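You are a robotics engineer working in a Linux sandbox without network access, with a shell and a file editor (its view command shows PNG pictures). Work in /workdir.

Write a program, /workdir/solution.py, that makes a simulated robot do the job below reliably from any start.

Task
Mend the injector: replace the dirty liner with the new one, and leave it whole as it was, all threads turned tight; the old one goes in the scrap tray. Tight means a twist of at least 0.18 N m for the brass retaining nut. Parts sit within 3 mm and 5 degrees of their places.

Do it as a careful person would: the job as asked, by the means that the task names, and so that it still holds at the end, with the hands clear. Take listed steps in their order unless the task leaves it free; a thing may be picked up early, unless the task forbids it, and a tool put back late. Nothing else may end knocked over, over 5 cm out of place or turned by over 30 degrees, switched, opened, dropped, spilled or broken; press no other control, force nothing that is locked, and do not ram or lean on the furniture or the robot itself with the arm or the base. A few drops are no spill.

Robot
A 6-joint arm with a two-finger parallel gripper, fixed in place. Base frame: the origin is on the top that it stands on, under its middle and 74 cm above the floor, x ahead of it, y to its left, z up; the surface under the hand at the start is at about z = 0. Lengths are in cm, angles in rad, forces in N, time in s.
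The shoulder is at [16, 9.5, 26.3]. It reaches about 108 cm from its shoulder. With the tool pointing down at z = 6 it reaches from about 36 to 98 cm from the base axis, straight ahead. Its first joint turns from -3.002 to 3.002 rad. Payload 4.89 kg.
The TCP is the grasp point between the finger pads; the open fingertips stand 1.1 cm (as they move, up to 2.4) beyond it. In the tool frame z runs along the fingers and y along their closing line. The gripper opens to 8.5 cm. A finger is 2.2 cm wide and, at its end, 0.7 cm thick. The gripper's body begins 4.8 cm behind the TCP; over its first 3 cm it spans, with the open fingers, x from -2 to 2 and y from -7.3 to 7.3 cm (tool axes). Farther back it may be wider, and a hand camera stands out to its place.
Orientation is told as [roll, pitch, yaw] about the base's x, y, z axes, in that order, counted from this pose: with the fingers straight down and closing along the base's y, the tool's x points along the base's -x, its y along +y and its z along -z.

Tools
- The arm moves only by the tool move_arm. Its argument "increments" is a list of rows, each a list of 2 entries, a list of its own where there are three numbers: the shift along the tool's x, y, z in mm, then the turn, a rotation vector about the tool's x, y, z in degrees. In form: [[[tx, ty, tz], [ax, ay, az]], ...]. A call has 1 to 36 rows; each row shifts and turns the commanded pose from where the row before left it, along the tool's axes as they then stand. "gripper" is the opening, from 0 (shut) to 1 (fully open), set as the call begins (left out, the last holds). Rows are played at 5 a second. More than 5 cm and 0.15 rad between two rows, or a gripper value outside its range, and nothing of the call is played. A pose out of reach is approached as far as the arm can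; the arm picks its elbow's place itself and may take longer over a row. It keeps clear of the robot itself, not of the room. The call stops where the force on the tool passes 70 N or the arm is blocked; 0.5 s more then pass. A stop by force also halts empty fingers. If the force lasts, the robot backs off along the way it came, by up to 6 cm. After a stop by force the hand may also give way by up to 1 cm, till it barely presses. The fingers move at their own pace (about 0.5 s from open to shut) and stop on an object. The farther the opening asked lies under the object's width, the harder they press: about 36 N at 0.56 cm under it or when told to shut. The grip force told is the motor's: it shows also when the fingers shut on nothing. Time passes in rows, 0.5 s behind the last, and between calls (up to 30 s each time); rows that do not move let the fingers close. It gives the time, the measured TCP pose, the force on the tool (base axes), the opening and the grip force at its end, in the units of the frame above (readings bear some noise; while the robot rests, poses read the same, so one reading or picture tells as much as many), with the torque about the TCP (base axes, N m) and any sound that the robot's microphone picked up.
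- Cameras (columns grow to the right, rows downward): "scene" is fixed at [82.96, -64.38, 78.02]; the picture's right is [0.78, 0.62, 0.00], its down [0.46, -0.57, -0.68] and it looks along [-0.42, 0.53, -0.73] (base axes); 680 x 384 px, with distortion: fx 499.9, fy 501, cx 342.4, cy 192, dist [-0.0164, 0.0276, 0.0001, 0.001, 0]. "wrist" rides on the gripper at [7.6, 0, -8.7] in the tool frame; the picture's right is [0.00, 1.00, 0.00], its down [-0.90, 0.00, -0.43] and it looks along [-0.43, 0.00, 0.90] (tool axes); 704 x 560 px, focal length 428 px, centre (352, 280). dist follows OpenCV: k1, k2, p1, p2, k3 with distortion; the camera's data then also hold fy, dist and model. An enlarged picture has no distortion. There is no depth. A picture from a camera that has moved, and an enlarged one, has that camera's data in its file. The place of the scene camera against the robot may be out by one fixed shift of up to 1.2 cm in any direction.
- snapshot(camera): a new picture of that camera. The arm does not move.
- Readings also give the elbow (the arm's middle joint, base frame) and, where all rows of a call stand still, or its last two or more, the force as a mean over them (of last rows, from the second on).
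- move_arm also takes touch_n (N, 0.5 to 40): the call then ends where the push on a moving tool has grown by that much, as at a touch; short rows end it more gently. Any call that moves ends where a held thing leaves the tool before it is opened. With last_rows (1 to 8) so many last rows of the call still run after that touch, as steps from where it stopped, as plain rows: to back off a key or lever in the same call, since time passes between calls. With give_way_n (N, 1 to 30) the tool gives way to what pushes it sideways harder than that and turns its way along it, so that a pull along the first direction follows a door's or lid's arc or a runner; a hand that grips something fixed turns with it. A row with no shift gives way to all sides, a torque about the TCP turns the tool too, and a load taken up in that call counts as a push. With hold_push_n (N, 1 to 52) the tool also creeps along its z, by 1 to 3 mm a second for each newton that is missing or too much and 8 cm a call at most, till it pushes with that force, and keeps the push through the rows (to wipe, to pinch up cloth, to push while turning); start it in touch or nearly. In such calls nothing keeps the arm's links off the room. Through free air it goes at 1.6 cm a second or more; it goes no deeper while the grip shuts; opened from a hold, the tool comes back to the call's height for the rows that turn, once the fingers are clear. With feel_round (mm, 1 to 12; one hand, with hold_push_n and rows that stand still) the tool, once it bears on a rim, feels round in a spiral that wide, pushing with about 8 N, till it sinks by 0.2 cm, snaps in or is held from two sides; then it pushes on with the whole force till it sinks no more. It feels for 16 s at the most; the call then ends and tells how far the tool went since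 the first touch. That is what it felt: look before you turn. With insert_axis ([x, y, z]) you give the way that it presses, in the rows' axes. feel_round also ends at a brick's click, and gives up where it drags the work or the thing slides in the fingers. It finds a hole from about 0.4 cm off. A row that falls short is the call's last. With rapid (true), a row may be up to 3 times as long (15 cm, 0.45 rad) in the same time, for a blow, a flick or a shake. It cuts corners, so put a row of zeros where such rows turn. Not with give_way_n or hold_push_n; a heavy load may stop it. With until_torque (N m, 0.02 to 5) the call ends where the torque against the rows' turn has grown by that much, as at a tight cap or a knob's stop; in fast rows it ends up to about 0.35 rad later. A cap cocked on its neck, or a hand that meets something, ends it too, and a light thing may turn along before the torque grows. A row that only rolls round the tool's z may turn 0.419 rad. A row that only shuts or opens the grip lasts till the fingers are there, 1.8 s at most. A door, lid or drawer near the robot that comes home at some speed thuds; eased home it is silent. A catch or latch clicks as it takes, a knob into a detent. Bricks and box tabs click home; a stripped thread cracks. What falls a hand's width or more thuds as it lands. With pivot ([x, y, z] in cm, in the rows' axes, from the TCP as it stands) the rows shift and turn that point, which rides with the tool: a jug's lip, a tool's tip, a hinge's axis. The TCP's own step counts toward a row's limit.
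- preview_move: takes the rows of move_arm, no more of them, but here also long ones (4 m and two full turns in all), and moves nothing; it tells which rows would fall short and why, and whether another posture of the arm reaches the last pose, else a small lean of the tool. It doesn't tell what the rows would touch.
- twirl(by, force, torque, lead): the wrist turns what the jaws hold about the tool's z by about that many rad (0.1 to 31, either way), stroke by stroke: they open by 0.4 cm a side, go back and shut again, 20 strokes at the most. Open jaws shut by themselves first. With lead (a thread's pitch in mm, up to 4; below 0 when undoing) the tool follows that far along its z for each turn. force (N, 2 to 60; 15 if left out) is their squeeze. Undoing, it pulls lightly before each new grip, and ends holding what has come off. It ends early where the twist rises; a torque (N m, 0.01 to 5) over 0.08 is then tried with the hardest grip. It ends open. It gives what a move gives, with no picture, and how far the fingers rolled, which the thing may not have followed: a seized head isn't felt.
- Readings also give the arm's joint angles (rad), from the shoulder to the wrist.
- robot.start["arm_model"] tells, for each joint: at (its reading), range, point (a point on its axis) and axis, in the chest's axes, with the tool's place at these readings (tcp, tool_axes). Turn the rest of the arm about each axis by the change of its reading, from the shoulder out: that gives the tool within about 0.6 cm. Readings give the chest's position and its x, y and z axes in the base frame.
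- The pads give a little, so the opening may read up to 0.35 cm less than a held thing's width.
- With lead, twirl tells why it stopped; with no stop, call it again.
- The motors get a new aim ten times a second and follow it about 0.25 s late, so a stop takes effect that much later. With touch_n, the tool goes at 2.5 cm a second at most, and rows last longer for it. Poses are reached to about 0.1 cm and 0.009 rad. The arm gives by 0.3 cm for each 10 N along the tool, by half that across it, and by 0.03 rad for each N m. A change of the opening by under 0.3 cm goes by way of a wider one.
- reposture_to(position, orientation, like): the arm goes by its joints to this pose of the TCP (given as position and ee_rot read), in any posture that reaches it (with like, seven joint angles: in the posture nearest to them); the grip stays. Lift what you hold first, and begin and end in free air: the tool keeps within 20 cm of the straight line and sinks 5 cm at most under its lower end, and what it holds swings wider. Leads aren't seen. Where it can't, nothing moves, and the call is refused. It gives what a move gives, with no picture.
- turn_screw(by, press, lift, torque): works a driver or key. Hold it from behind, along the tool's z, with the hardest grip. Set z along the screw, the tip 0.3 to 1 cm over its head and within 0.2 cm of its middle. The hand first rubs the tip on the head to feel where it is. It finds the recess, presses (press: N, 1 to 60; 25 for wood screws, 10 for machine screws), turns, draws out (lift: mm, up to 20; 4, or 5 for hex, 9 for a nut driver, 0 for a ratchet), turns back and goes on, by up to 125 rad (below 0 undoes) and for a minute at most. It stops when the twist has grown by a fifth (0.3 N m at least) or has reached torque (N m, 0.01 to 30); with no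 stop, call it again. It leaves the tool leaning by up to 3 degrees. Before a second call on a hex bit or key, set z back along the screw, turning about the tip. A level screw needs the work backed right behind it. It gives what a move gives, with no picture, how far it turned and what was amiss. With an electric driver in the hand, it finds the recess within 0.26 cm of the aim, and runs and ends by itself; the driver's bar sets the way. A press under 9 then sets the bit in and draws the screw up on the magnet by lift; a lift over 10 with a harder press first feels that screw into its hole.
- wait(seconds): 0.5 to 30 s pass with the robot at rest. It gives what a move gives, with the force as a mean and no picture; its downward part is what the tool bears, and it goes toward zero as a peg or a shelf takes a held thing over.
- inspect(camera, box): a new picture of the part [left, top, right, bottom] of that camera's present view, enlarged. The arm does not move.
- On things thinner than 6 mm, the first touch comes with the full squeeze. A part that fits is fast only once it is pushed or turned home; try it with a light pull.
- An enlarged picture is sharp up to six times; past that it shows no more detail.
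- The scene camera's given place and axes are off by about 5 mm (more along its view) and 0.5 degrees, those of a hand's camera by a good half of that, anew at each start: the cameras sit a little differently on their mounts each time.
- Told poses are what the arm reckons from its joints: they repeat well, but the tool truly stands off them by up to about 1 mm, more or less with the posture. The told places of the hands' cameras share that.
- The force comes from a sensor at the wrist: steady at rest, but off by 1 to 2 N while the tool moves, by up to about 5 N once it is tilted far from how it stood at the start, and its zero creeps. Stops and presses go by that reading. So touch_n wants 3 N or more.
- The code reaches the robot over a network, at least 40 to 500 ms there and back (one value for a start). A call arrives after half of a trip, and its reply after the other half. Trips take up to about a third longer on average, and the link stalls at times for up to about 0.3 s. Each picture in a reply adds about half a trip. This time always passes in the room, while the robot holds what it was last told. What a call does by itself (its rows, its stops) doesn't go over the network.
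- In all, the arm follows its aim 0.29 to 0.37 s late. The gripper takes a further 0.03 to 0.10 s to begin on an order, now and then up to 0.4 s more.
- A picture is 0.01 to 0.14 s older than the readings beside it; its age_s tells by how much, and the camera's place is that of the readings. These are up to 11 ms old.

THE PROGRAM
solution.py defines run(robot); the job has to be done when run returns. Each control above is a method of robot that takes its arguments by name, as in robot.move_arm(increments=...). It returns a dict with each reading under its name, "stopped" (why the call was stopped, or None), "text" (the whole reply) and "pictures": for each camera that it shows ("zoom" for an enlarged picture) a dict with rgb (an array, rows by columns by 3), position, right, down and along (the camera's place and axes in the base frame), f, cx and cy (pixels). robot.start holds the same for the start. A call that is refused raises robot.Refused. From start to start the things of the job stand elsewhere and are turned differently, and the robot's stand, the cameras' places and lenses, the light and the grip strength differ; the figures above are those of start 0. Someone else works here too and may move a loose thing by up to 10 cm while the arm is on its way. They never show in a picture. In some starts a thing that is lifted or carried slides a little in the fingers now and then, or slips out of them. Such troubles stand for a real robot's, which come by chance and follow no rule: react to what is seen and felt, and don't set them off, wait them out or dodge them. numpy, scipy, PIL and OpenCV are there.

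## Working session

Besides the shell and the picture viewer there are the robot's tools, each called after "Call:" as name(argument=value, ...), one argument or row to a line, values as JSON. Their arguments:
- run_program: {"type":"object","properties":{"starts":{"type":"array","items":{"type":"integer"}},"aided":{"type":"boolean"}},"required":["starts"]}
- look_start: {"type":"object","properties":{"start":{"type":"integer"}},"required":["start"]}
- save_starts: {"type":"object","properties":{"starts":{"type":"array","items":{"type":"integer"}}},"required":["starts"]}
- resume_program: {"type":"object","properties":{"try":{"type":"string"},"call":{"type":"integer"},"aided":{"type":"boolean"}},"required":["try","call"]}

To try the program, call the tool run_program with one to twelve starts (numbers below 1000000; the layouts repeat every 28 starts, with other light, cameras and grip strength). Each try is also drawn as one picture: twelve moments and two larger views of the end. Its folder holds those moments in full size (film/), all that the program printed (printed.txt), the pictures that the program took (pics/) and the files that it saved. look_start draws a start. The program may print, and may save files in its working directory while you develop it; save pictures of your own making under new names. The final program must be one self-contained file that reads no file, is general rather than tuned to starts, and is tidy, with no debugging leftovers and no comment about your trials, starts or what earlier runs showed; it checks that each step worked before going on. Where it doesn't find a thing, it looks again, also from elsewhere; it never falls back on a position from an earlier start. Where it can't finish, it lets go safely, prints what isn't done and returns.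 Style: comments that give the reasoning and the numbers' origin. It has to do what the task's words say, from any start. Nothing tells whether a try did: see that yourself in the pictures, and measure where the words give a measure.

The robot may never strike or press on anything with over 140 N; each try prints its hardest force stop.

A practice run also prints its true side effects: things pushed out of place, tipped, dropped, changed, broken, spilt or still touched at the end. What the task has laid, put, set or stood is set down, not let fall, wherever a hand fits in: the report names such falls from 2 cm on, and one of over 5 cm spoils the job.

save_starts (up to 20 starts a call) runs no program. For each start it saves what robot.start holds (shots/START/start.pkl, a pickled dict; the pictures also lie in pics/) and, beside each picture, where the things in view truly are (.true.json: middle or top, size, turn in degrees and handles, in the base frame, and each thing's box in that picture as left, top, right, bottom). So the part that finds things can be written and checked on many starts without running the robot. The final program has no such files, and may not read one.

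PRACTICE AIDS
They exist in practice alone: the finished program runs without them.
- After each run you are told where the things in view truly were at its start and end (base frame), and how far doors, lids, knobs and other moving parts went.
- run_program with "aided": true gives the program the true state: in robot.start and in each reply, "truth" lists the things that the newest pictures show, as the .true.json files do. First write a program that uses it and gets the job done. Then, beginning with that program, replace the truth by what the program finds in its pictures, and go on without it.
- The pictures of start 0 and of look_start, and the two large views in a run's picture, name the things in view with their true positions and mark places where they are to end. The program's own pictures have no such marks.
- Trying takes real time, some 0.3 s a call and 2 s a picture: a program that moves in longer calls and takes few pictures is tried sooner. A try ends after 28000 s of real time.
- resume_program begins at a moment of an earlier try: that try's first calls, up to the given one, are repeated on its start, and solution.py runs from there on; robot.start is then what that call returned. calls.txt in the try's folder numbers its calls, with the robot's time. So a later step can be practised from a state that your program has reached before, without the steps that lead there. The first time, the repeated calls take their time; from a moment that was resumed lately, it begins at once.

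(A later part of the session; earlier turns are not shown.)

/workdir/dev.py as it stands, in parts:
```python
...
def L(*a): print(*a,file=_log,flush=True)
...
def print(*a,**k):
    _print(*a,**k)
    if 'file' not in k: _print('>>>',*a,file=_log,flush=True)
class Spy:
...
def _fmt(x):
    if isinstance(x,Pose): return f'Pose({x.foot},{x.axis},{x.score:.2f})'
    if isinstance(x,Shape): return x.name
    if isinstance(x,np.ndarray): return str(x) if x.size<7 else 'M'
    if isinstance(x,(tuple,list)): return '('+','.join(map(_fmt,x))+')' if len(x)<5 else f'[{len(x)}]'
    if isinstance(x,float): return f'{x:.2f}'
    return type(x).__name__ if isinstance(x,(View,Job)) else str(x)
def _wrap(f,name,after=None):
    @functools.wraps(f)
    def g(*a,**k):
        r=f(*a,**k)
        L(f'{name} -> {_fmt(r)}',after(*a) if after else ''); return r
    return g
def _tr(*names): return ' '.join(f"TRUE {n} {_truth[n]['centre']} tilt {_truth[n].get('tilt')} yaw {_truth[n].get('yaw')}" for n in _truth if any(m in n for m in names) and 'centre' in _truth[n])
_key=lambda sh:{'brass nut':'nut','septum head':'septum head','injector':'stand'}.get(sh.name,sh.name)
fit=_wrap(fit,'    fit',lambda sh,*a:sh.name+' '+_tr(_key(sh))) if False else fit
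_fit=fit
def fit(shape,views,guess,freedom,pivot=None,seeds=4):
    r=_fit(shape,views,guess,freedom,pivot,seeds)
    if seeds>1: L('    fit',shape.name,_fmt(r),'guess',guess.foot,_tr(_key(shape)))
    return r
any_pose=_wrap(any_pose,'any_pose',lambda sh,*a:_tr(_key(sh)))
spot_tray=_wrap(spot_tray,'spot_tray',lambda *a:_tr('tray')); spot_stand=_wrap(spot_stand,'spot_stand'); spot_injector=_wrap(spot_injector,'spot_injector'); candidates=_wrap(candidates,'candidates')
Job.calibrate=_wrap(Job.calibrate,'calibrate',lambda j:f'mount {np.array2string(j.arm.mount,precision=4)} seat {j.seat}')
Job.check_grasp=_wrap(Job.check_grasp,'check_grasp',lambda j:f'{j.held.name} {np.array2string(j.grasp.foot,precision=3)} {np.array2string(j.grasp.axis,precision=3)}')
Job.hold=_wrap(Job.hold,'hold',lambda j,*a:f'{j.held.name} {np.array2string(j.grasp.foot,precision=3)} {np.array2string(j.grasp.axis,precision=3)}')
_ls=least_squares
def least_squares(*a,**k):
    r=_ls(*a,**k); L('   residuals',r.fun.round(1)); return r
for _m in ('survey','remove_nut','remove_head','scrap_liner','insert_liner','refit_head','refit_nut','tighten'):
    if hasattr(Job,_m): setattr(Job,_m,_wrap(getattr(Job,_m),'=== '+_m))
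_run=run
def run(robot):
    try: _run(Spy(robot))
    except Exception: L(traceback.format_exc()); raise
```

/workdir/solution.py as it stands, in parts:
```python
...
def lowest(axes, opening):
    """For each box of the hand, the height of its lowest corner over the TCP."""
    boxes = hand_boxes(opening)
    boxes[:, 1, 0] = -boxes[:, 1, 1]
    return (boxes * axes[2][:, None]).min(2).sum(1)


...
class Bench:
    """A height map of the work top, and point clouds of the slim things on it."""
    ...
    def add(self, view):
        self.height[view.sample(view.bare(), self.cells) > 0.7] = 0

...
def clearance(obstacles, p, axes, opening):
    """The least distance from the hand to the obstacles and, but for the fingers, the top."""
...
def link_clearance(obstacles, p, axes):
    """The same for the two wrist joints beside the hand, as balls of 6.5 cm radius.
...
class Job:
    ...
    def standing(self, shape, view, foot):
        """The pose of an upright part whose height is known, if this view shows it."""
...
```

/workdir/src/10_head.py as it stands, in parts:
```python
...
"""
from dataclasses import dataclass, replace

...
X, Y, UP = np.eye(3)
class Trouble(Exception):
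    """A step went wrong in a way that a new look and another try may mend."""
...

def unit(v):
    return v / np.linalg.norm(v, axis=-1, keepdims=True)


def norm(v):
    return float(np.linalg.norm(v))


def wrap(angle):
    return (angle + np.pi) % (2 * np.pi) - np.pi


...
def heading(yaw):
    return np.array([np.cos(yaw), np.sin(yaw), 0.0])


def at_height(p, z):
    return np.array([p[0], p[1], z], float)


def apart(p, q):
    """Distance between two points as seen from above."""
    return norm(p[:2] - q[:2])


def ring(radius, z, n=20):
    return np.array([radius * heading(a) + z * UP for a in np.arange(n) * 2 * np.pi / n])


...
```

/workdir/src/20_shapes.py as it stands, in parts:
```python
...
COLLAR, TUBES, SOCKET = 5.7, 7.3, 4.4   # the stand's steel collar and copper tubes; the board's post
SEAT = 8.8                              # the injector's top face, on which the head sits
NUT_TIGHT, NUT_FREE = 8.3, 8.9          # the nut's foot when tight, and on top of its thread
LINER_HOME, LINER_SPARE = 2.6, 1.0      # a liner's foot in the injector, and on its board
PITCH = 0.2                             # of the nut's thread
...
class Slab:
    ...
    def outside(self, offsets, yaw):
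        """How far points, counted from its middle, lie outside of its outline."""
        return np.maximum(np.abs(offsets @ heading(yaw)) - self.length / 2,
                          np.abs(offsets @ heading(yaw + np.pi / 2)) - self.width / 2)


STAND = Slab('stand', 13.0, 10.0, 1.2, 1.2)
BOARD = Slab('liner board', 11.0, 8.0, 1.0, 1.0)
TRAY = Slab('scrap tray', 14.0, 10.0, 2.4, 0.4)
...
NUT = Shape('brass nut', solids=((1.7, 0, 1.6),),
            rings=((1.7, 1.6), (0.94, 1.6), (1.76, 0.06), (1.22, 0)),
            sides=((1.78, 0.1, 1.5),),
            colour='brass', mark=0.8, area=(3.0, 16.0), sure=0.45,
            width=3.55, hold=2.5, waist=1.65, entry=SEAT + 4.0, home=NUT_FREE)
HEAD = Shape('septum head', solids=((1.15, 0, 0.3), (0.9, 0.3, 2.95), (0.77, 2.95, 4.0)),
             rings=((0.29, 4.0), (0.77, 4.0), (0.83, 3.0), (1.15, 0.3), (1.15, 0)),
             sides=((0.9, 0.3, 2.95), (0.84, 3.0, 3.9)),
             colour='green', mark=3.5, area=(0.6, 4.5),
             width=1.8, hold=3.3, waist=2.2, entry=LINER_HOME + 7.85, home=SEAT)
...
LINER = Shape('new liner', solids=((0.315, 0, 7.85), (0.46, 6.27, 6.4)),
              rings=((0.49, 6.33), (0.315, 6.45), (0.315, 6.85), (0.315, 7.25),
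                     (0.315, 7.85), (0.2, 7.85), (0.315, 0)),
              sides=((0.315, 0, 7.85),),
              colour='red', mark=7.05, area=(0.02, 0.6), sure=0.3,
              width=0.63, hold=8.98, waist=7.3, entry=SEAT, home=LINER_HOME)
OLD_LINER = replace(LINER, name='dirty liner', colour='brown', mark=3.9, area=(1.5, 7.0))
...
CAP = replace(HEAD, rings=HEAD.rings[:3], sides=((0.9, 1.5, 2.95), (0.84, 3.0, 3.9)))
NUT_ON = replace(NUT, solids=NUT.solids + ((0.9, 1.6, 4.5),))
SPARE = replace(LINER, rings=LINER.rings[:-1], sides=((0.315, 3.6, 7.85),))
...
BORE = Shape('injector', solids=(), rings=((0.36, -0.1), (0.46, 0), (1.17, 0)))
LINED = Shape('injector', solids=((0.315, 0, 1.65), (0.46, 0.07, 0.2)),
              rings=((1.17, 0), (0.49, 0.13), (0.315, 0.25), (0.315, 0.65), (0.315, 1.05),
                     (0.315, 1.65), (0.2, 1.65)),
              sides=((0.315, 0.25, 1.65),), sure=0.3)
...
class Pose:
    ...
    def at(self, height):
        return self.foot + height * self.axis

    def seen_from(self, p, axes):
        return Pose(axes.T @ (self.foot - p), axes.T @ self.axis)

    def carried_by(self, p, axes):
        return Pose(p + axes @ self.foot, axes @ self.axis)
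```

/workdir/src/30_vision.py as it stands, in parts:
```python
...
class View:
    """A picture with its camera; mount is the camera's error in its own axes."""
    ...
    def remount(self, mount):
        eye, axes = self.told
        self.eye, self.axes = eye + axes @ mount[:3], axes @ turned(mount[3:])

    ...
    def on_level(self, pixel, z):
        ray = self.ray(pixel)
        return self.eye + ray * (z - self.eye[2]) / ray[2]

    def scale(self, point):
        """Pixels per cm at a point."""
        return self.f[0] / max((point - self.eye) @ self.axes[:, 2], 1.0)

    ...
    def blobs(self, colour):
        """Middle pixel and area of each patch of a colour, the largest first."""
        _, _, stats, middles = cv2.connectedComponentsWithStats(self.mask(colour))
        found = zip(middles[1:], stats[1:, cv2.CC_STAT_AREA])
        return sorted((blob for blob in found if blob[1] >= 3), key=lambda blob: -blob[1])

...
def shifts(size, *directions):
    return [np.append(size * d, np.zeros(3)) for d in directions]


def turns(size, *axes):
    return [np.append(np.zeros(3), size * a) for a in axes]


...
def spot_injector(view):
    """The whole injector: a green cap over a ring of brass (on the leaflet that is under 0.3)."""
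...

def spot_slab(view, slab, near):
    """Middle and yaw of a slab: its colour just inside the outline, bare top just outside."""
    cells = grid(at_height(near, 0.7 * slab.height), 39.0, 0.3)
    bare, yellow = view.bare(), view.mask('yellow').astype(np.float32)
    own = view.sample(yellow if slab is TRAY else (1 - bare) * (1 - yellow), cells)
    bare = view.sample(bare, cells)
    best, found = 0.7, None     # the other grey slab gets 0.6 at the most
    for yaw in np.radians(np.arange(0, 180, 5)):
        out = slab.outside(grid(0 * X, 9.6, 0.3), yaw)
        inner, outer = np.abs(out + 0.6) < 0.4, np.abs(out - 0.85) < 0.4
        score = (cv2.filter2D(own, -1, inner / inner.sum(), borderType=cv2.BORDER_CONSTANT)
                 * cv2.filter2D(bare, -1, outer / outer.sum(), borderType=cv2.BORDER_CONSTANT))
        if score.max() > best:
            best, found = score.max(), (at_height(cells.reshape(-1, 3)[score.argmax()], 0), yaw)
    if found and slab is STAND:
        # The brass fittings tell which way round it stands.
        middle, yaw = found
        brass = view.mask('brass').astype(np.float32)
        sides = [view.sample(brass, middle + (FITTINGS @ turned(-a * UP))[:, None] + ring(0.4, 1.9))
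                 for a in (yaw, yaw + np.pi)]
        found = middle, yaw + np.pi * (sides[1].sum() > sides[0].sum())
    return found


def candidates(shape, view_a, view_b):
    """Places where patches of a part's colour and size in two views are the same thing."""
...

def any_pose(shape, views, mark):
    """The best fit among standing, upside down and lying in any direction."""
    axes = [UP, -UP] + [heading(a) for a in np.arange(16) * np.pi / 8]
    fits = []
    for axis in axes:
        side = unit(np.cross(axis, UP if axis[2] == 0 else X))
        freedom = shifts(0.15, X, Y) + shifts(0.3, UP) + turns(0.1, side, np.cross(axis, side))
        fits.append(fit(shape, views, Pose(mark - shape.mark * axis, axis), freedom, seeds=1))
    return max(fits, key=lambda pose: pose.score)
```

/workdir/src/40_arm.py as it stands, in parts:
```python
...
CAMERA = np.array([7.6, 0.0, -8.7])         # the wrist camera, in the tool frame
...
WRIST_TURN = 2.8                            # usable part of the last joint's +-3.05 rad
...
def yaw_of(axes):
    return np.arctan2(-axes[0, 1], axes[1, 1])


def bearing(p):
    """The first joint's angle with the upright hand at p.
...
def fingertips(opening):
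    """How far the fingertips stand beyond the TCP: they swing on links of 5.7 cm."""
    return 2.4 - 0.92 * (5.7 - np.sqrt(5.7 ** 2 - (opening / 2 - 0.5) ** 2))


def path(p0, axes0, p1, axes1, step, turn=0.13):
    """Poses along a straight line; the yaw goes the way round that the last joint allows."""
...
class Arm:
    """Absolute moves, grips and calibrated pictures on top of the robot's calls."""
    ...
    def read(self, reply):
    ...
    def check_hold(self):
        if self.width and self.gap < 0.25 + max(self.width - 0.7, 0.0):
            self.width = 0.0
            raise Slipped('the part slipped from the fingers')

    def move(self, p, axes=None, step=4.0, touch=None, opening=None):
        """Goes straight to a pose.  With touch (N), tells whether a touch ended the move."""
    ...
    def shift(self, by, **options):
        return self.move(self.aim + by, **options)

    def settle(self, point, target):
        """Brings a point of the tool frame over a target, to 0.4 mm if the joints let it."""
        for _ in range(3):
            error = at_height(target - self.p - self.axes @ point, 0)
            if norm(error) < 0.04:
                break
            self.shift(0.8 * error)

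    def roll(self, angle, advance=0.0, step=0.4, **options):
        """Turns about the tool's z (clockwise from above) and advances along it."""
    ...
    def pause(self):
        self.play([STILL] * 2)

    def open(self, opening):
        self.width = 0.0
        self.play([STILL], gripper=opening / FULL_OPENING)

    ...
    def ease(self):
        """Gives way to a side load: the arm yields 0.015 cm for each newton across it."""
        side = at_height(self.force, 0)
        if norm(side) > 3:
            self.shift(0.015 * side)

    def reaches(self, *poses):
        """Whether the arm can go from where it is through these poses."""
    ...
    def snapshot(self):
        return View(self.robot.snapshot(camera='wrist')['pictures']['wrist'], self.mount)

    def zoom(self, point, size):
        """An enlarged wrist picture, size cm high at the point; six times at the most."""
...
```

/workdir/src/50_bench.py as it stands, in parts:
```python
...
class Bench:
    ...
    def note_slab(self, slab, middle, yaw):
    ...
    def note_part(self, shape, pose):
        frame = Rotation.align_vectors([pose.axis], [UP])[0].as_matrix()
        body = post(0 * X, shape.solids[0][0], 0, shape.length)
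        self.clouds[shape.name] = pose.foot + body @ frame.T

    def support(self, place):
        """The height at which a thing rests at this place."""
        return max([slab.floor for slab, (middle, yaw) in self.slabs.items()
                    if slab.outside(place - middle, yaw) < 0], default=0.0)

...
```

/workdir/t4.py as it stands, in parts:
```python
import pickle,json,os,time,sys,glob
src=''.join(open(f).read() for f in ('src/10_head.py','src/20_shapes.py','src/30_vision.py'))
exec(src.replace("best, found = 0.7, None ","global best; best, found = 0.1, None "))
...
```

```bash
cd /workdir && python3 - <<'E'
s=open('src/30_vision.py').read()
s=s.replace('''def spot_slab(view, slab, near):
    """Middle and yaw of a slab: its colour just inside the outline, bare top just outside."""
''','''def spot_slab(view, slab, near, least):
    """Middle and yaw of a slab: its colour just inside the outline, bare top just outside.

    A slab in full view scores about 0.9; one grey slab taken for the other, up to 0.73.
    """
''').replace("best, found = 0.7, None     # the other grey slab gets 0.6 at the most","best, found = least, None")
open('src/30_vision.py','w').write(s)
E
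cat > src/60_job.py <<'E'
# ---------------------------------------------------------- finding the things

HIGH = 32.0         # TCP height that clears the leaflet
OVER_ALL = 14.0     # fingertips and parts travel above the whole injector (12.8 cm)
GUARD = 10.0        # N: a move among the things ends at such a touch


class Scout:
    """Gets the hand about the bench and keeps track of where the things are."""

    def __init__(self, robot):
        self.robot = robot
        self.arm = Arm(robot)
        self.bench = None
        self.seat = None        # middle of the injector's top face
        self.top = CAP          # what the injector shows there at present
        self.places = {}        # the loose parts' last known poses
        self.lost = set()       # parts that have left the fingers unbidden since
        self.held = None        # the part in the fingers
        self.grasp = None       # and its pose in the tool frame

    def held_pose(self):
        return self.grasp.carried_by(self.arm.p, self.arm.axes)

    def hang(self, axes):
        """How far the hand, and what it holds, reach below the TCP."""
        depth = -lowest(axes, self.arm.gap).min()
        if self.held:
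            ends = [axes @ self.grasp.at(z) for z in (0, self.held.length)]
            aslant = norm((axes @ self.grasp.axis)[:2])
            depth = max(depth, aslant * self.held.width / 2 - min(end[2] for end in ends))
        return depth

    def travel(self, p, axes, opening=None):
        """Up, across above everything on the way, and down with a guard."""
        arm = self.arm
        way = path(arm.aim, arm.aim_axes, p, axes, step=4.0, turn=0.4)
        level = OVER_ALL + max(self.hang(a) for _, a in way)
        if apart(arm.aim, p) > 0.5 or np.trace(arm.aim_axes.T @ axes) < 2.99:
            level = max(level, min(arm.aim[2], p[2]))
            obstacles = self.bench.obstacles(p, without=self.bench.clouds)
            while level < HIGH and min(clearance(obstacles, at_height(q, level), a, arm.gap)
                                       for q, a in way[1:-1] or way) < 1.0:
                level += 3
            if arm.aim[2] < level - 0.2:
                arm.move(at_height(arm.aim, level))
            arm.move(at_height(p, max(level, p[2])), axes, opening=opening)
        clear = OVER_ALL + self.hang(axes)
        if p[2] >= clear - 0.1:
            arm.move(p, axes, opening=opening)
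            return
        if arm.aim[2] > clear + 0.5:
            arm.move(at_height(p, clear), axes)
        if arm.move(p, axes, opening=opening, touch=GUARD):
            arm.shift(3 * UP)
            raise Trouble('the hand met something on its way down')

    def choose(self, options, opening, without=(), floor=0.0, least=0.2):
        """Of some (cost, TCP, axes, ...), the one in reach with most room for the least cost."""
        obstacles = self.bench.obstacles(options[0][1], without, floor)
        rated = []
        for option in options:
            cost, p, axes = option[:3]
            room, turn = clearance(obstacles, p, axes, opening), wrap(yaw_of(axes) - bearing(p))
            if room >= least and abs(turn) < WRIST_TURN - 0.1:
                links = np.clip(link_clearance(obstacles, p, axes), -8, 3)
                rated.append((min(room, 2.5) + 0.4 * links - 0.1 * abs(turn + self.arm.wrist) - cost,
                              option))
        for _, option in sorted(rated, key=lambda entry: -entry[0])[:25]:
            p, axes = option[1:3]
            if self.arm.reaches((at_height(p, max(p[2], 20.0)), axes), (p, axes)):
                return option[1:]
        raise NoWay('there is no clear way for the hand')

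    def yaws(self, p, n=12):
        """The present turn of the wrist first, then others all round."""
        return bearing(p) - self.arm.wrist + np.arange(n) * 2 * np.pi / n

    def go_above(self, place, aside=0.0, yaw=None):
        """Brings the camera to a safe height, where the fingers don't hide the place."""
        options = [(0.1 * ahead + (0 if yaw is None else abs(wrap(a - yaw))),
                    at_height(place - ahead * heading(a) + aside * heading(a + np.pi / 2), HIGH),
                    hand_axes(a)) for a in self.yaws(place) for ahead in (3, 12)]
        self.travel(*self.choose(options, self.arm.gap, least=-1))

    def take_in(self, view, near, sought=None):
        """Enters what a picture shows into the map; tells whether the sought slab is in it."""
        self.bench.add(view)
        seen = []
        for slab in (STAND, BOARD, TRAY):
            found = spot_slab(view, slab, near, 0.75 if slab is sought else 0.85)
            if found:
                self.bench.note_slab(slab, *found)
                seen.append(slab)
        if STAND in seen and apart(self.seat, self.bench.slabs[STAND][0]) > 1.0:
            self.seat = at_height(self.bench.slabs[STAND][0], SEAT)
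        return sought in seen

    def find_slab(self, slab):
        """Looks from above where a slab last was, then from other sides and all round."""
        near = self.bench.slabs.get(slab, [self.seat])[0]
        for attempt, place in enumerate([near] * 3 + list(near + ring(17.0, 0, 6))):
            with suppress(NoWay):
                self.go_above(place, yaw=bearing(place) + 1.5 * (-1) ** attempt if attempt else None)
                if self.take_in(self.arm.snapshot(), place, slab):
                    return self.bench.slabs[slab]
        raise Trouble(f'the {slab.name} is nowhere to be seen')

    def survey(self):
        """Finds the injector, calibrates the wrist camera on it and maps the bench."""
        arm = self.arm
        arm.move(at_height(arm.aim, max(arm.aim[2], HIGH)))
        scene = View(self.robot.snapshot(camera='scene')['pictures']['scene'])
        lookouts = [55 * heading(a) for a in sorted(
            np.arange(-1.8, 2.0, 0.6), key=lambda a: abs(a - np.arctan2(arm.p[1], arm.p[0])))]
        for place in [self.seat, spot_injector(scene)] + lookouts:
            if place is None:
                continue
            axes = hand_axes(bearing(place) + np.pi / 2)
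            if apart(arm.aim, place) > 40:      # round the robot's own base, not over it
                arm.move(at_height(50 * unit(at_height(arm.aim + place, 0)), HIGH), axes)
            arm.move(at_height(place, HIGH), axes)
            first = arm.snapshot()
            self.seat = spot_injector(first)
            if self.seat is not None:
                break
        else:
            raise Trouble('the injector is nowhere to be seen')
        self.calibrate()
        first.remount(arm.mount)
        self.bench = Bench(self.seat)
        self.bench.add(scene)
        self.take_in(first, self.seat)
        self.take_in(arm.snapshot(), self.seat, STAND)
        for slab in (STAND, BOARD, TRAY):
            if slab not in self.bench.slabs:
                self.find_slab(slab)
        self.note_spare()

    def calibrate(self):
        """Finds the camera's mounting error (some 3 mm) from views of the cap.

        Opposite turns of the wrist show where the tool's axis runs in the picture; the
        other heights and shifts separate the camera's place from its direction.
        """
        arm = self.arm
        sightings = []
        for turn, z, ahead, aside in ((1, 24, 0, 5), (1, 16.5, 0, 0), (0, 16.5, 4, -2),
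                                      (-1, 16.5, 0, 0), (-1, 22, -3, -5), (-1, HIGH, 0, 0)):
            axes = hand_axes(bearing(self.seat) + turn * np.pi / 2)
            arm.move(at_height(self.seat, z) + axes @ np.array([ahead, aside, 0]), axes)
            view = arm.zoom(self.seat + HEAD.mark * UP, 4.5)
            cap = standing(CAP, view, self.seat)
            if cap is None:
                raise Trouble('lost sight of the green cap')
            self.seat = cap.foot
            sightings.append((view, view.pixel(cap.at(3.7))))

        def misses(values):
            cap, sights = values[6:], []
            for view, pixel in sightings:
                view.remount(values[:6])
                sights.append((view.pixel(cap) - pixel) / view.scale(cap))
            # Weighed by what is to be expected: 0.1 mm a sighting, 3 mm and 0.3 degrees
            # of mounting error, and 0.7 mm in the cap's height.
            return np.concatenate([np.ravel(sights) / 0.01, values[:3] / 0.3,
                                   values[3:6] / 0.005, [(cap[2] - SEAT - 3.7) / 0.07]])

        best = least_squares(misses, np.append(np.zeros(6), self.seat + 3.7 * UP))
        if np.abs(best.fun).max() > 8:
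            raise Trouble('the views of the cap disagree')
        arm.mount, self.seat = best.x[:6], at_height(best.x[6:], SEAT)

    def look_closely(self, shape, foot, axes, opening=None):
        """Looks at an upright part from just above it, past whatever the hand holds."""
        p = at_height(foot, foot[2] + shape.length + 2.0 + self.hang(axes))
        if self.held:
            p -= at_height(axes @ self.grasp.foot + 2.5 * unit(at_height(axes @ CAMERA, 0)), 0)
        self.travel(p, axes, opening)
        return standing(shape, self.arm.zoom(foot + shape.mark * UP, 5.5), foot)

    def locate_stand(self, axes, opening=None):
        """Measures where the injector is now; the stand is loose and may have been moved."""
        for _ in range(4):
            pose = self.look_closely(self.top, self.seat, axes, opening)
            if pose is None:
                self.seat = at_height(self.find_slab(STAND)[0], SEAT)
                continue
            moved, self.seat = apart(pose.foot, self.seat), pose.foot
            if moved < 0.8:
                return
        raise Trouble('the injector does not look as it should')

    def note_spare(self):
        """The new liner is to be expected within 0.6 cm of its board's middle."""
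        self.remember(LINER, Pose(at_height(self.bench.slabs[BOARD][0], LINER_SPARE), UP))

    def remember(self, shape, pose):
        self.places[shape] = pose
        self.bench.note_part(shape, pose)
        self.lost.discard(shape)
        return pose

    def locate(self, shape):
        """Where a loose part is now.  One that stood is first looked for where it stood."""
        for attempt in range(3):
            pose = self.places[shape]
            if shape not in self.lost and pose.axis[2] > 0.99:
                options = [(0, pose.at(shape.hold), hand_axes(a)) for a in self.yaws(pose.foot)]
                try:
                    _, axes = self.choose(options, shape.opening, [shape.name, 'injector'],
                                          pose.foot[2], least=0.05)
                except NoWay:
                    return self.remember(shape, self.search(shape, pose.foot))
                seen = self.look_closely(SPARE if shape is LINER else shape, pose.foot, axes,
                                         shape.opening)
                if seen:
                    return self.remember(shape, seen)
                if shape is LINER and attempt == 0:
                    self.find_slab(BOARD)
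                    self.note_spare()
                    continue
            pose = self.remember(shape, self.search(shape, pose.at(shape.mark)))
            if pose.axis[2] <= 0.99 or self.on_injector(pose):
                return pose
        return pose

    def on_injector(self, pose):
        return pose.axis[2] > 0.8 and apart(pose.foot, self.seat) < 1.2 and pose.foot[2] > 2.0

    def search(self, shape, near):
        """Finds a part wherever it is, by its colour in two pictures and then by its edges."""
        self.bench.clouds.pop(shape.name, None)
        near, tried = at_height(near, 1.0), []
        for attempt, place in enumerate([near] * 2 + list(near + ring(20.0, 0, 6)) + [near]):
            with suppress(NoWay):
                views = []
                for aside in (-5, 5):
                    yaw = bearing(place) + 1.5 * (-1) ** attempt
                    self.go_above(place, aside, yaw_of(self.arm.axes) if views else yaw)
                    views.append(self.arm.zoom(place, 32.0))
                self.take_in(self.arm.snapshot(), place)
                # The leaflet has pictures of all the parts.
                tall = self.bench.cells[self.bench.tall()]
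                for spot in sorted(candidates(shape, *views), key=lambda p: apart(p, near))[:5]:
                    if (np.linalg.norm(tall - at_height(spot, 0), axis=1).min(initial=9.0) > 0.5
                            and sum(norm(spot - other) < 1.5 for other in tried) < 2):
                        tried.append(spot)
                        pose = self.examine(shape, spot)
                        if pose:
                            return pose
        raise Trouble(f'the {shape.name} is nowhere to be seen')

    def examine(self, shape, place):
        """The full pose of a part at a place, from enlarged pictures of two sides."""
        views = []
        for _ in range(2):
            options = [(0.15 * z, at_height(place - 3 * heading(a), z), hand_axes(a))
                       for a in self.yaws(place, 8) for z in (max(17.0, place[2] + 8), 24.0, HIGH)
                       if not views or 1.2 < abs(wrap(a - yaw_of(self.arm.axes))) < 2.4]
            self.travel(*self.choose(options, self.arm.gap, least=1.5))
            views.append(self.arm.zoom(place, 2.2 * max(shape.length, 3.6)))
        places = candidates(shape, *views)
        if not places:
            return None
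        pose = any_pose(shape, views, min(places, key=lambda p: norm(p - place)))
        if pose.score < shape.sure or min(pose.foot[2], pose.at(shape.length)[2]) < -0.4:
            return None
        floor = self.bench.support(pose.foot)
        if pose.axis[2] > 0.98 and abs(pose.foot[2] - floor) < 0.5:
            return Pose(at_height(pose.foot, floor), UP)
        return pose


E
cat > src/70_job.py <<'E'
# ---------------------------------------------------------- handling the parts

LEAN_BACK, LEAN_OVER = -0.75, 0.95      # at which the camera, or the wrist, nears the top


class Handler(Scout):
    """Picks the parts up however they lie, sets them down and fits them on."""

    def __init__(self, robot):
        super().__init__(robot)
        self.looked = None      # the held part's pose in the tool frame as the camera saw it

    def take(self, shape, pose, p, axes):
        """Comes down to a grip from a little above it and shuts the fingers."""
        arm = self.arm
        if apart(arm.aim, p) > 1.5 or np.trace(arm.aim_axes.T @ axes) < 2.99:
            self.travel(p + 4 * UP, axes, shape.opening)
        else:
            arm.move(at_height(p, max(arm.aim[2], p[2] + 1)), axes, opening=shape.opening)
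        if arm.move(p, step=0.5, touch=6):
            raise Trouble(f'the fingers met something beside the {shape.name}')
        arm.settle(0 * X, p)
        self.grip(shape, pose)
        self.looked = self.see_grasp()

    def grip(self, shape, pose):
        self.arm.grip(shape.width, shape.name)
        self.held, self.grasp = shape, pose.seen_from(self.arm.p, self.arm.axes)
        # The flat pads have centred the part and squared it to themselves.
        self.grasp.foot[1] = self.grasp.axis[1] = 0
        self.bench.clouds.pop(shape.name, None)
        self.arm.ease()

    def release(self):
        shape, pose = self.held, self.held_pose()
        self.held, self.places[shape] = None, pose
        self.arm.open(shape.opening)
        return pose

    def see_grasp(self, leeway=1):
        """The held part's pose in the tool frame as one picture shows it, and its score."""
        arm, shape, pose = self.arm, self.held, self.held_pose()
        _, y, z = arm.axes.T
        view = arm.zoom(pose.at(0.6 * shape.length), 5.0 + 0.2 * shape.length)
        freedom = (shifts(0.12 * leeway, UP) + shifts(0.08 * leeway, np.cross(y, UP))
                   + shifts(0.02, y) + turns(0.015 * leeway, y))
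        return fit(shape, [view], pose, freedom, arm.p + 1.6 * z).seen_from(arm.p, arm.axes)

    def check_grasp(self):
        """Follows a part that has slid between the pads.

        One picture tells depth poorly, so only the change since the last look is used.
        """
        before, now = self.looked, self.see_grasp(3)
        self.arm.pause()
        self.arm.check_hold()

    def lean_upright(self):
        """The lean of the hand at which the held part stands upright."""
        return np.arctan2(self.grasp.axis[0], -self.grasp.axis[2])

    def placing(self, point, target, lean):
        """Options that bring a point of the held part to a target, at each yaw."""
        return [(0, target - axes @ self.grasp.at(point), axes)
                for axes in (hand_axes(yaw, lean) for yaw in self.yaws(target))]

    def pull_off(self, clear):
        """Draws the held part straight up till its foot is over a height."""
        for _ in range(4):
            if not self.arm.shift((clear + 0.5 - self.held_pose().foot[2]) * UP, step=0.5, touch=7):
                return
            self.arm.ease()
        raise Trouble(f'the {self.held.name} sticks')

    def pick_up(self, shape, pose, erect=True):
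        """Grips a part.  One that lies is gripped aslant, so that it can be stood up."""
        floor = self.bench.support(pose.at(shape.waist))
        tilt = np.arccos(np.clip(pose.axis[2], -1, 1))
        yaws = self.yaws(pose.foot)
        if 0.15 < tilt < np.pi - 0.15:
            yaws = np.arctan2(pose.axis[1], pose.axis[0]) + np.array([0, np.pi])
        options = []
        for yaw in yaws:
            towards_top = 1 if pose.axis @ heading(yaw) >= 0 or tilt > 3 else -1
            for lean in (-0.75, -0.5, -0.25, 0.0, 0.25, 0.5, 0.7, 0.85):
                axes = hand_axes(yaw, lean)
                left = lean - towards_top * tilt        # the lean at which it will be upright
                stands = erect and LEAN_BACK <= left <= LEAN_OVER
                if tilt < 0.15:
                    p = pose.at(shape.hold - fingertips(shape.width))
                    cost = 4 * abs(left)
                elif lean * towards_top >= -0.5:
                    # The pads' lowest corner goes beside the part's waist, 0.12 cm over the top.
                    p = pose.at(shape.waist if stands or shape.width > 1 else shape.length / 2)
                    p[2] = max(p[2] - (0.8 if tilt > 3 else shape.width / 2 + 0.15), floor) + 0.12
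                    cost = abs(left) * erect + 3 * (not stands) + (1.5 * abs(lean) if not erect else 0)
                else:
                    continue
                tip = np.array([-1.1 * np.clip(lean / 0.8, -1, 1), 0, fingertips(shape.width)])
                p = p - axes @ tip
                p[2] += (axes @ tip)[2] - lowest(axes, shape.width)[0]
                options.append((cost, p, axes))
        without = [shape.name] + ['injector'] * self.on_injector(pose)
        p, axes = self.choose(options, shape.opening, without, floor, least=0.05)
        self.take(shape, pose, p, axes)
        if self.on_injector(pose):
            self.pull_off(shape.entry)
        else:
            self.pull_off(self.held_pose().foot[2] + (SOCKET - LINER_SPARE if shape is LINER else 1))

    def free_spots(self):
        """Bare places near the stand, with most room and furthest from tall things first."""
        bench = self.bench
        free = ~bench.unseen
        for slab, (middle, yaw) in bench.slabs.items():
            free &= slab.outside(bench.cells - middle, yaw) > 0
        cells = bench.cells[::3, ::3]
        room, elbow_room = bench.room(free)[::3, ::3], bench.room(~bench.tall())[::3, ::3]
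        for pose in (pose for shape, pose in self.places.items() if shape.name in bench.clouds):
            room = np.minimum(room, np.linalg.norm(cells - at_height(pose.foot, 0), axis=2) - 3)
        reach = np.linalg.norm(cells, axis=2)
        cost = (np.linalg.norm(cells - at_height(self.seat, 0), axis=2) - 3 * np.minimum(room, 6)
                - 0.4 * np.minimum(elbow_room, 22) + 0.5 * np.maximum(48 - reach, 0))
        usable = (room > 4) & (reach > 40) & (reach < 85)
        return cells[usable][np.argsort(cost[usable])]

    def park(self):
        """Sets the held part down on the bare top: upright if the grip allows, else lying."""
        arm, shape = self.arm, self.held
        upright = self.lean_upright()
        stands = LEAN_BACK - 0.05 < upright < LEAN_OVER + 0.05 and shape is not LINER
        turn = 0 if stands else -np.copysign(np.pi / 2, upright)
        for spot in self.free_spots()[:60:6]:
            with suppress(NoWay):
                height = shape.length / 2 if stands else shape.width / 2
                p, axes = self.choose(self.placing(shape.length / 2, spot + height * UP,
                                                   upright + turn), shape.opening)
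                break
        else:
            raise Trouble(f'there is no room for the {shape.name}')
        self.travel(p + 2.5 * UP, axes)
        self.check_grasp()
        axes = hand_axes(yaw_of(axes), self.lean_upright() + turn)
        arm.move(spot + (height + 1.0) * UP - axes @ self.grasp.at(shape.length / 2), axes)
        if not arm.shift(-2.0 * UP, step=0.2, touch=4):
            raise Trouble(f'the {shape.name} met no work top')
        pose = self.release()
        self.remember(shape, Pose(at_height(pose.foot, 0), UP) if stands else pose)
        arm.shift(-2 * axes[:, 2] + 2 * UP)

    def fetch(self, shape):
        """Gets a part into a grip that is fit for putting it on, by as many steps as it takes."""
        for _ in range(5):
            if not self.held:
                self.pick_up(shape, self.locate(shape))
            lean = self.lean_upright()
            if abs(lean) < 0.3 or shape is LINER and LEAN_BACK - 0.05 < lean < LEAN_OVER + 0.05:
                return
            self.park()
        raise Trouble(f'the {shape.name} can not be stood up')

    def fit_on(self):
        """Lowers the held part along the injector's axis till it rests where it belongs."""
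        arm, shape = self.arm, self.held
        options = self.placing(0, at_height(self.seat, shape.home), self.lean_upright())
        _, axes = self.choose(options, shape.opening, without=['injector'])
        # Pads that hold a liner aslant meet the injector first; it slides the last bit alone.
        slack = 0.7 if shape is LINER else 0.25
        # If a try ends on a rim, the next ones go round the aim, a chamfer's width off.
        for offset in np.vstack([np.zeros((2, 3)), ring(0.15, 0, 6), ring(0.3, 0, 10)]):
            self.locate_stand(axes)
            self.check_grasp()
            axes = hand_axes(yaw_of(axes), self.lean_upright())
            target = at_height(self.seat + offset, shape.entry + 0.7)
            arm.move(target - axes @ self.grasp.foot, axes)
            arm.settle(self.grasp.foot, target)
            for push in (4, 5, 6):
                height = self.held_pose().foot[2]
                arm.shift((shape.home - 0.6 - height) * UP, step=0.2, touch=push)
                height = self.held_pose().foot[2]
                if height < shape.home + slack:
                    return
                if not arm.ease():
                    break
            self.pull_off(shape.entry + 0.5)
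        raise Trouble(f'the {shape.name} does not go on')


# -------------------------------------------------------------------- the job

TIGHTEN = 0.36      # N m: twice what is asked; the stand starts to turn at about 0.6


class Job(Handler):
    def __init__(self, robot):
        super().__init__(robot)
        self.nut_height = NUT_TIGHT     # of its foot while it is on the thread

    def is_off(self, shape):
        """Whether a part that slipped on its way out has landed clear of the injector."""
        return shape in self.lost and not self.on_injector(self.locate(shape))

    def grip_nut(self, wrist):
        """Takes the nut on the injector from above, with the last joint at this angle."""
        arm, axes = self.arm, hand_axes(bearing(self.seat) - wrist)
        nut = Pose(at_height(self.seat, self.nut_height), UP)
        if not self.held:
            self.locate_stand(axes, NUT.opening)
            nut = Pose(at_height(self.seat, self.nut_height), UP)
            return self.take(NUT, nut, nut.at(NUT.hold), axes)
        self.release()
        arm.move(nut.at(NUT.hold), hand_axes(yaw_of(arm.aim_axes)))
        arm.roll(wrist - arm.wrist)
        arm.settle(0 * X, self.seat)
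        self.grip(NUT, nut)

    def remove_nut(self):
        """Unscrews the nut in strokes of the wrist, lifts it over the head and parks it."""
        arm = self.arm
        if self.is_off(NUT):
            return
        if not self.held:
            for _ in range(7):
                self.grip_nut(WRIST_TURN - 0.1)
                if self.nut_height < NUT_FREE:
                    # A pull of about 3 N frees the nut as soon as the thread ends.
                    arm.shift(0.1 * UP)
                    self.screw(-WRIST_TURN - arm.wrist, step=0.3)
                if self.nut_height > NUT_FREE - 0.15:
                    if not arm.shift(0.8 * UP, step=0.15, touch=6):
                        break
                    self.nut_height = NUT_FREE - 0.05
            else:
                raise Trouble('the nut does not come off')
            self.nut_height = NUT_FREE
            self.pull_off(NUT.entry)
        self.park()

    def screw(self, angle, **options):
        """Turns the nut and follows its thread; tells whether the twist ended the stroke."""
        before = self.arm.wrist
        ended = self.arm.roll(angle, PITCH * angle / (2 * np.pi), **options)
        self.nut_height -= PITCH * (self.arm.wrist - before) / (2 * np.pi)
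        self.nut_height = np.clip(self.nut_height, NUT_TIGHT, NUT_FREE)
        return ended

    def remove_head(self):
        """Lifts the head off, with its green cap as tight on it as it was, and parks it."""
        if not self.held:
            if self.is_off(HEAD):
                return
            self.top = HEAD
            options = [(0, self.seat + HEAD.hold * UP, hand_axes(a)) for a in self.yaws(self.seat)]
            _, axes = self.choose(options, HEAD.opening, without=['injector'])
            self.locate_stand(axes, HEAD.opening)
            self.take(HEAD, Pose(self.seat, UP), self.seat + HEAD.hold * UP, axes)
            self.top = LINED
            self.pull_off(HEAD.entry)
        self.park()

    def draw_liner(self):
        """Pulls the dirty liner out with the hand leaning back, so that it can be laid flat."""
        self.top = LINED
        tip = np.array([0.4, 0, fingertips(LINER.width)])
        options = [(0, self.seat + 0.5 * UP - axes @ tip, axes)
                   for axes in (hand_axes(a, -0.35) for a in self.yaws(self.seat))]
        _, axes = self.choose(options, LINER.opening, without=['injector'])
        self.locate_stand(hand_axes(yaw_of(axes)), LINER.opening)
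        p = self.seat + 0.5 * UP - axes @ tip
        self.arm.move(p + 4 * UP, axes)
        self.take(OLD_LINER, Pose(at_height(self.seat, LINER_HOME), UP), p, axes)
        self.top = BORE
        self.pull_off(SEAT)

    def scrap_liner(self):
        """Lays the dirty liner in the middle of the tray, as flat as the grip allows."""
        arm = self.arm
        if not self.held:
            if self.is_off(OLD_LINER):
                self.pick_up(OLD_LINER, self.places[OLD_LINER], erect=False)
            else:
                self.draw_liner()
        upright = self.lean_upright()
        flat = min(wrap(upright + np.pi / 2), wrap(upright - np.pi / 2),
                   key=lambda lean: abs(lean - 0.4))
        for _ in range(3):
            middle, tray_yaw = self.bench.slabs[TRAY]
            options = []
            for yaw in tray_yaw + np.arange(12) * np.pi / 6:
                for lean in np.clip(flat, LEAN_BACK, LEAN_OVER) * np.array([1, 0.9, 0.8]):
                    axes = hand_axes(yaw, lean)
                    p = at_height(middle - axes @ self.grasp.at(3.9), TRAY.floor + self.hang(axes))
                    options.append((3 * abs(flat - lean) + abs(np.sin(yaw - tray_yaw)), p, axes))
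            p, axes = self.choose(options, LINER.opening, floor=TRAY.floor)
            self.travel(at_height(p, OVER_ALL + self.hang(axes)), axes)
            if not self.take_in(arm.snapshot(), middle, TRAY):
                self.find_slab(TRAY)
            if apart(middle, self.bench.slabs[TRAY][0]) < 1.0:
                break
        self.travel(p + 1.2 * UP, axes)
        if not arm.shift(-2.5 * UP, step=0.2, touch=3):
            raise Trouble('the liner met no tray')
        self.release()
        arm.shift(-4 * axes[:, 2] + 2 * UP)
        arm.zoom(middle, 14.0)

    def refit(self, shape, shows):
        """Puts a liner or the head into place and sees that it sits there."""
        self.fetch(shape)
        self.fit_on()
        self.release()
        self.lost.add(shape)
        self.arm.shift(3 * UP)
        pose = self.look_closely(shows, self.seat, hand_axes(yaw_of(self.arm.aim_axes)))
        # The camera looks aslant, so a part that stands 0.3 cm too high seems 0.2 cm aside.
        if pose is None or apart(pose.foot, self.seat) > 0.2:
            raise Trouble(f'the {shape.name} does not sit in its place')
        self.top = shows

    def insert_liner(self):
        self.refit(LINER, LINED)

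    def refit_head(self):
        self.refit(HEAD, HEAD)

    def refit_nut(self):
        self.fetch(NUT)
        self.fit_on()
        self.top, self.nut_height = CAP, NUT_FREE

    def tighten(self):
        """Screws the nut down in strokes, then draws it up in small steps to the twist."""
        arm = self.arm
        for _ in range(10):
            if not self.held or arm.wrist > 0:
                self.grip_nut(0.1 - WRIST_TURN)
            idle = arm.twist
            arm.shift(-0.05 * UP)
            # The stop comes 0.35 s late and the twist grows by 1.7 N m a radian, so the
            # stroke that may end the thread goes at 0.4 rad a second.
            step = 0.25 if self.nut_height - PITCH > NUT_TIGHT + 0.05 else 0.08
            if self.screw(WRIST_TURN - arm.wrist, step=step, until_torque=0.1):
                while arm.twist - idle < TIGHTEN and arm.wrist < WRIST_TURN + 0.15:
                    self.screw(0.04)
            if arm.twist - idle >= TIGHTEN:
                break
        else:
            raise Trouble('the nut does not get tight')
        print(f'The nut is tight at {arm.twist - idle:.2f} N m.')
        self.release()
        self.locate_stand(arm.aim_axes)
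        view = arm.zoom(self.seat + 1.5 * UP, 7.0)
        fit(NUT_ON, [view], Pose(at_height(self.seat, NUT_TIGHT), UP), shifts(0.04, X, Y) + shifts(0.3, UP))

    def recover(self, trouble):
        """Gets the hand free after a mishap; a part that is safe in the fingers stays there."""
        arm = self.arm
        if self.held:
            shape, pose = self.held, self.held_pose()
            caught = self.on_injector(pose) and pose.foot[2] < shape.entry
            if caught or isinstance(trouble, Slipped):
                self.held, self.places[shape] = None, pose
                self.lost.add(shape)
                arm.open(shape.opening)
        with suppress(Trouble):
            arm.move(at_height(arm.aim, max(arm.aim[2], OVER_ALL + self.hang(arm.axes))),
                     touch=GUARD)

    def work(self):
        steps = [('finding the things', self.survey),
                 ('taking the nut off', self.remove_nut),
                 ('taking the head off', self.remove_head),
                 ('scrapping the dirty liner', self.scrap_liner),
                 ('putting the new liner in', self.insert_liner),
                 ('putting the head back', self.refit_head),
                 ('putting the nut back', self.refit_nut),
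                 ('tightening the nut', self.tighten)]
        for number, (name, step) in enumerate(steps):
            for _ in range(4):
                try:
                    step()
                    break
                except (Trouble, self.robot.Refused) as trouble:
                    print(f'While {name}: {trouble}.')
                    self.recover(trouble)
            else:
                print('Not done:', ', '.join(name for name, _ in steps[number:]))
                return
        self.arm.move(at_height(self.arm.aim, 25.0))
        print('The injector is mended.')


def run(robot):
    Job(robot).work()
E
python3 - <<'E'
s=open('src/10_head.py').read()
s=s.replace("from dataclasses import","from contextlib import suppress\nfrom dataclasses import")
s=s.replace('''def unit(v):''','''class NoWay(Trouble):
    """No pose of the hand for the purpose is both clear and in reach."""


def unit(v):''')
open('src/10_head.py','w').write(s)
s=open('src/20_shapes.py').read()
s=s.replace("return Pose(axes.T @ (self.foot - p), axes.T @ self.axis)","return Pose(axes.T @ (self.foot - p), axes.T @ self.axis, self.score)")
open('src/20_shapes.py','w').write(s)
s=open('src/30_vision.py').read()
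s=s.replace('''def any_pose(''','''def standing(shape, view, foot):
    """The pose of an upright part whose height is known, if the view shows it near there."""
    if shape.colour:
        mark = foot + shape.mark * UP
        patches = [view.on_level(pixel, mark[2]) for pixel, area in view.blobs(shape.colour)
                   if shape.area[0] < area / view.scale(mark) ** 2 < shape.area[1]]
        if not patches:
            return None
        foot = at_height(min(patches, key=lambda p: apart(p, foot)), foot[2])
    pose = fit(shape, [view], Pose(foot, UP), shifts(0.25, X, Y))
    return pose if pose.score > shape.sure else None


def any_pose(''')
open('src/30_vision.py','w').write(s)
s=open('src/40_arm.py').read()
s=s.replace('''        if norm(side) > 3:
            self.shift(0.015 * side)
''','''        if norm(side) > 2.5:
            self.shift(0.015 * side)
        return norm(side) > 2.5
''')
open('src/40_arm.py','w').write(s)
s=open('dev.py').read()
i=s.index("_key=lambda")
s=s[:i]+'''_key=lambda sh:{'brass nut':'nut','septum head':'septum head','injector':'stand'}.get(sh.name,sh.name)
_fit=fit
def fit(shape,views,guess,freedom,pivot=None,seeds=4):
    r=_fit(shape,views,guess,freedom,pivot,seeds)
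    if seeds>1: L('    fit',shape.name,_fmt(r),'guess',guess.foot,_tr(_key(shape)))
    return r
any_pose=_wrap(any_pose,'any_pose',lambda sh,*a:_tr(_key(sh)))
spot_slab=_wrap(spot_slab,'spot_slab',lambda v,sl,*a:sl.name+' '+_tr(sl.name)); spot_injector=_wrap(spot_injector,'spot_injector'); candidates=_wrap(candidates,'candidates')
Job.calibrate=_wrap(Job.calibrate,'calibrate',lambda j:f'mount {np.array2string(j.arm.mount,precision=4)} seat {j.seat}')
_g=lambda j,*a:f'{j.held.name} grasp {np.array2string(j.grasp.foot,precision=3)} {np.array2string(j.grasp.axis,precision=3)}'
Job.check_grasp=_wrap(Job.check_grasp,'check_grasp',_g); Job.grip=_wrap(Job.grip,'grip',_g)
_sg=Job.see_grasp
def _see(j,*a):
    r=_sg(j,*a); L('see_grasp',j.held.name,np.array2string(r.foot,precision=3),np.array2string(r.axis,precision=3),round(r.score,2)); return r
Job.see_grasp=_see
_ls=least_squares
def least_squares(*a,**k):
    r=_ls(*a,**k); L('   residuals',r.fun.round(1)); return r
for _m in ('survey','remove_nut','remove_head','scrap_liner','insert_liner','refit_head','refit_nut','tighten'):
    if hasattr(Job,_m): setattr(Job,_m,_wrap(getattr(Job,_m),'=== '+_m))
_run=run
def run(robot):
    try: _run(Spy(robot))
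    except Exception: L(traceback.format_exc()); raise
'''
open('dev.py','w').write(s)
E
sh build.sh; python3 -m pyflakes solution.py 2>&1 | head; python3 -c "
import solution" && rm -f log.txt
```

```text
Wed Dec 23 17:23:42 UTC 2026
python3.13: No module named pyflakes
```

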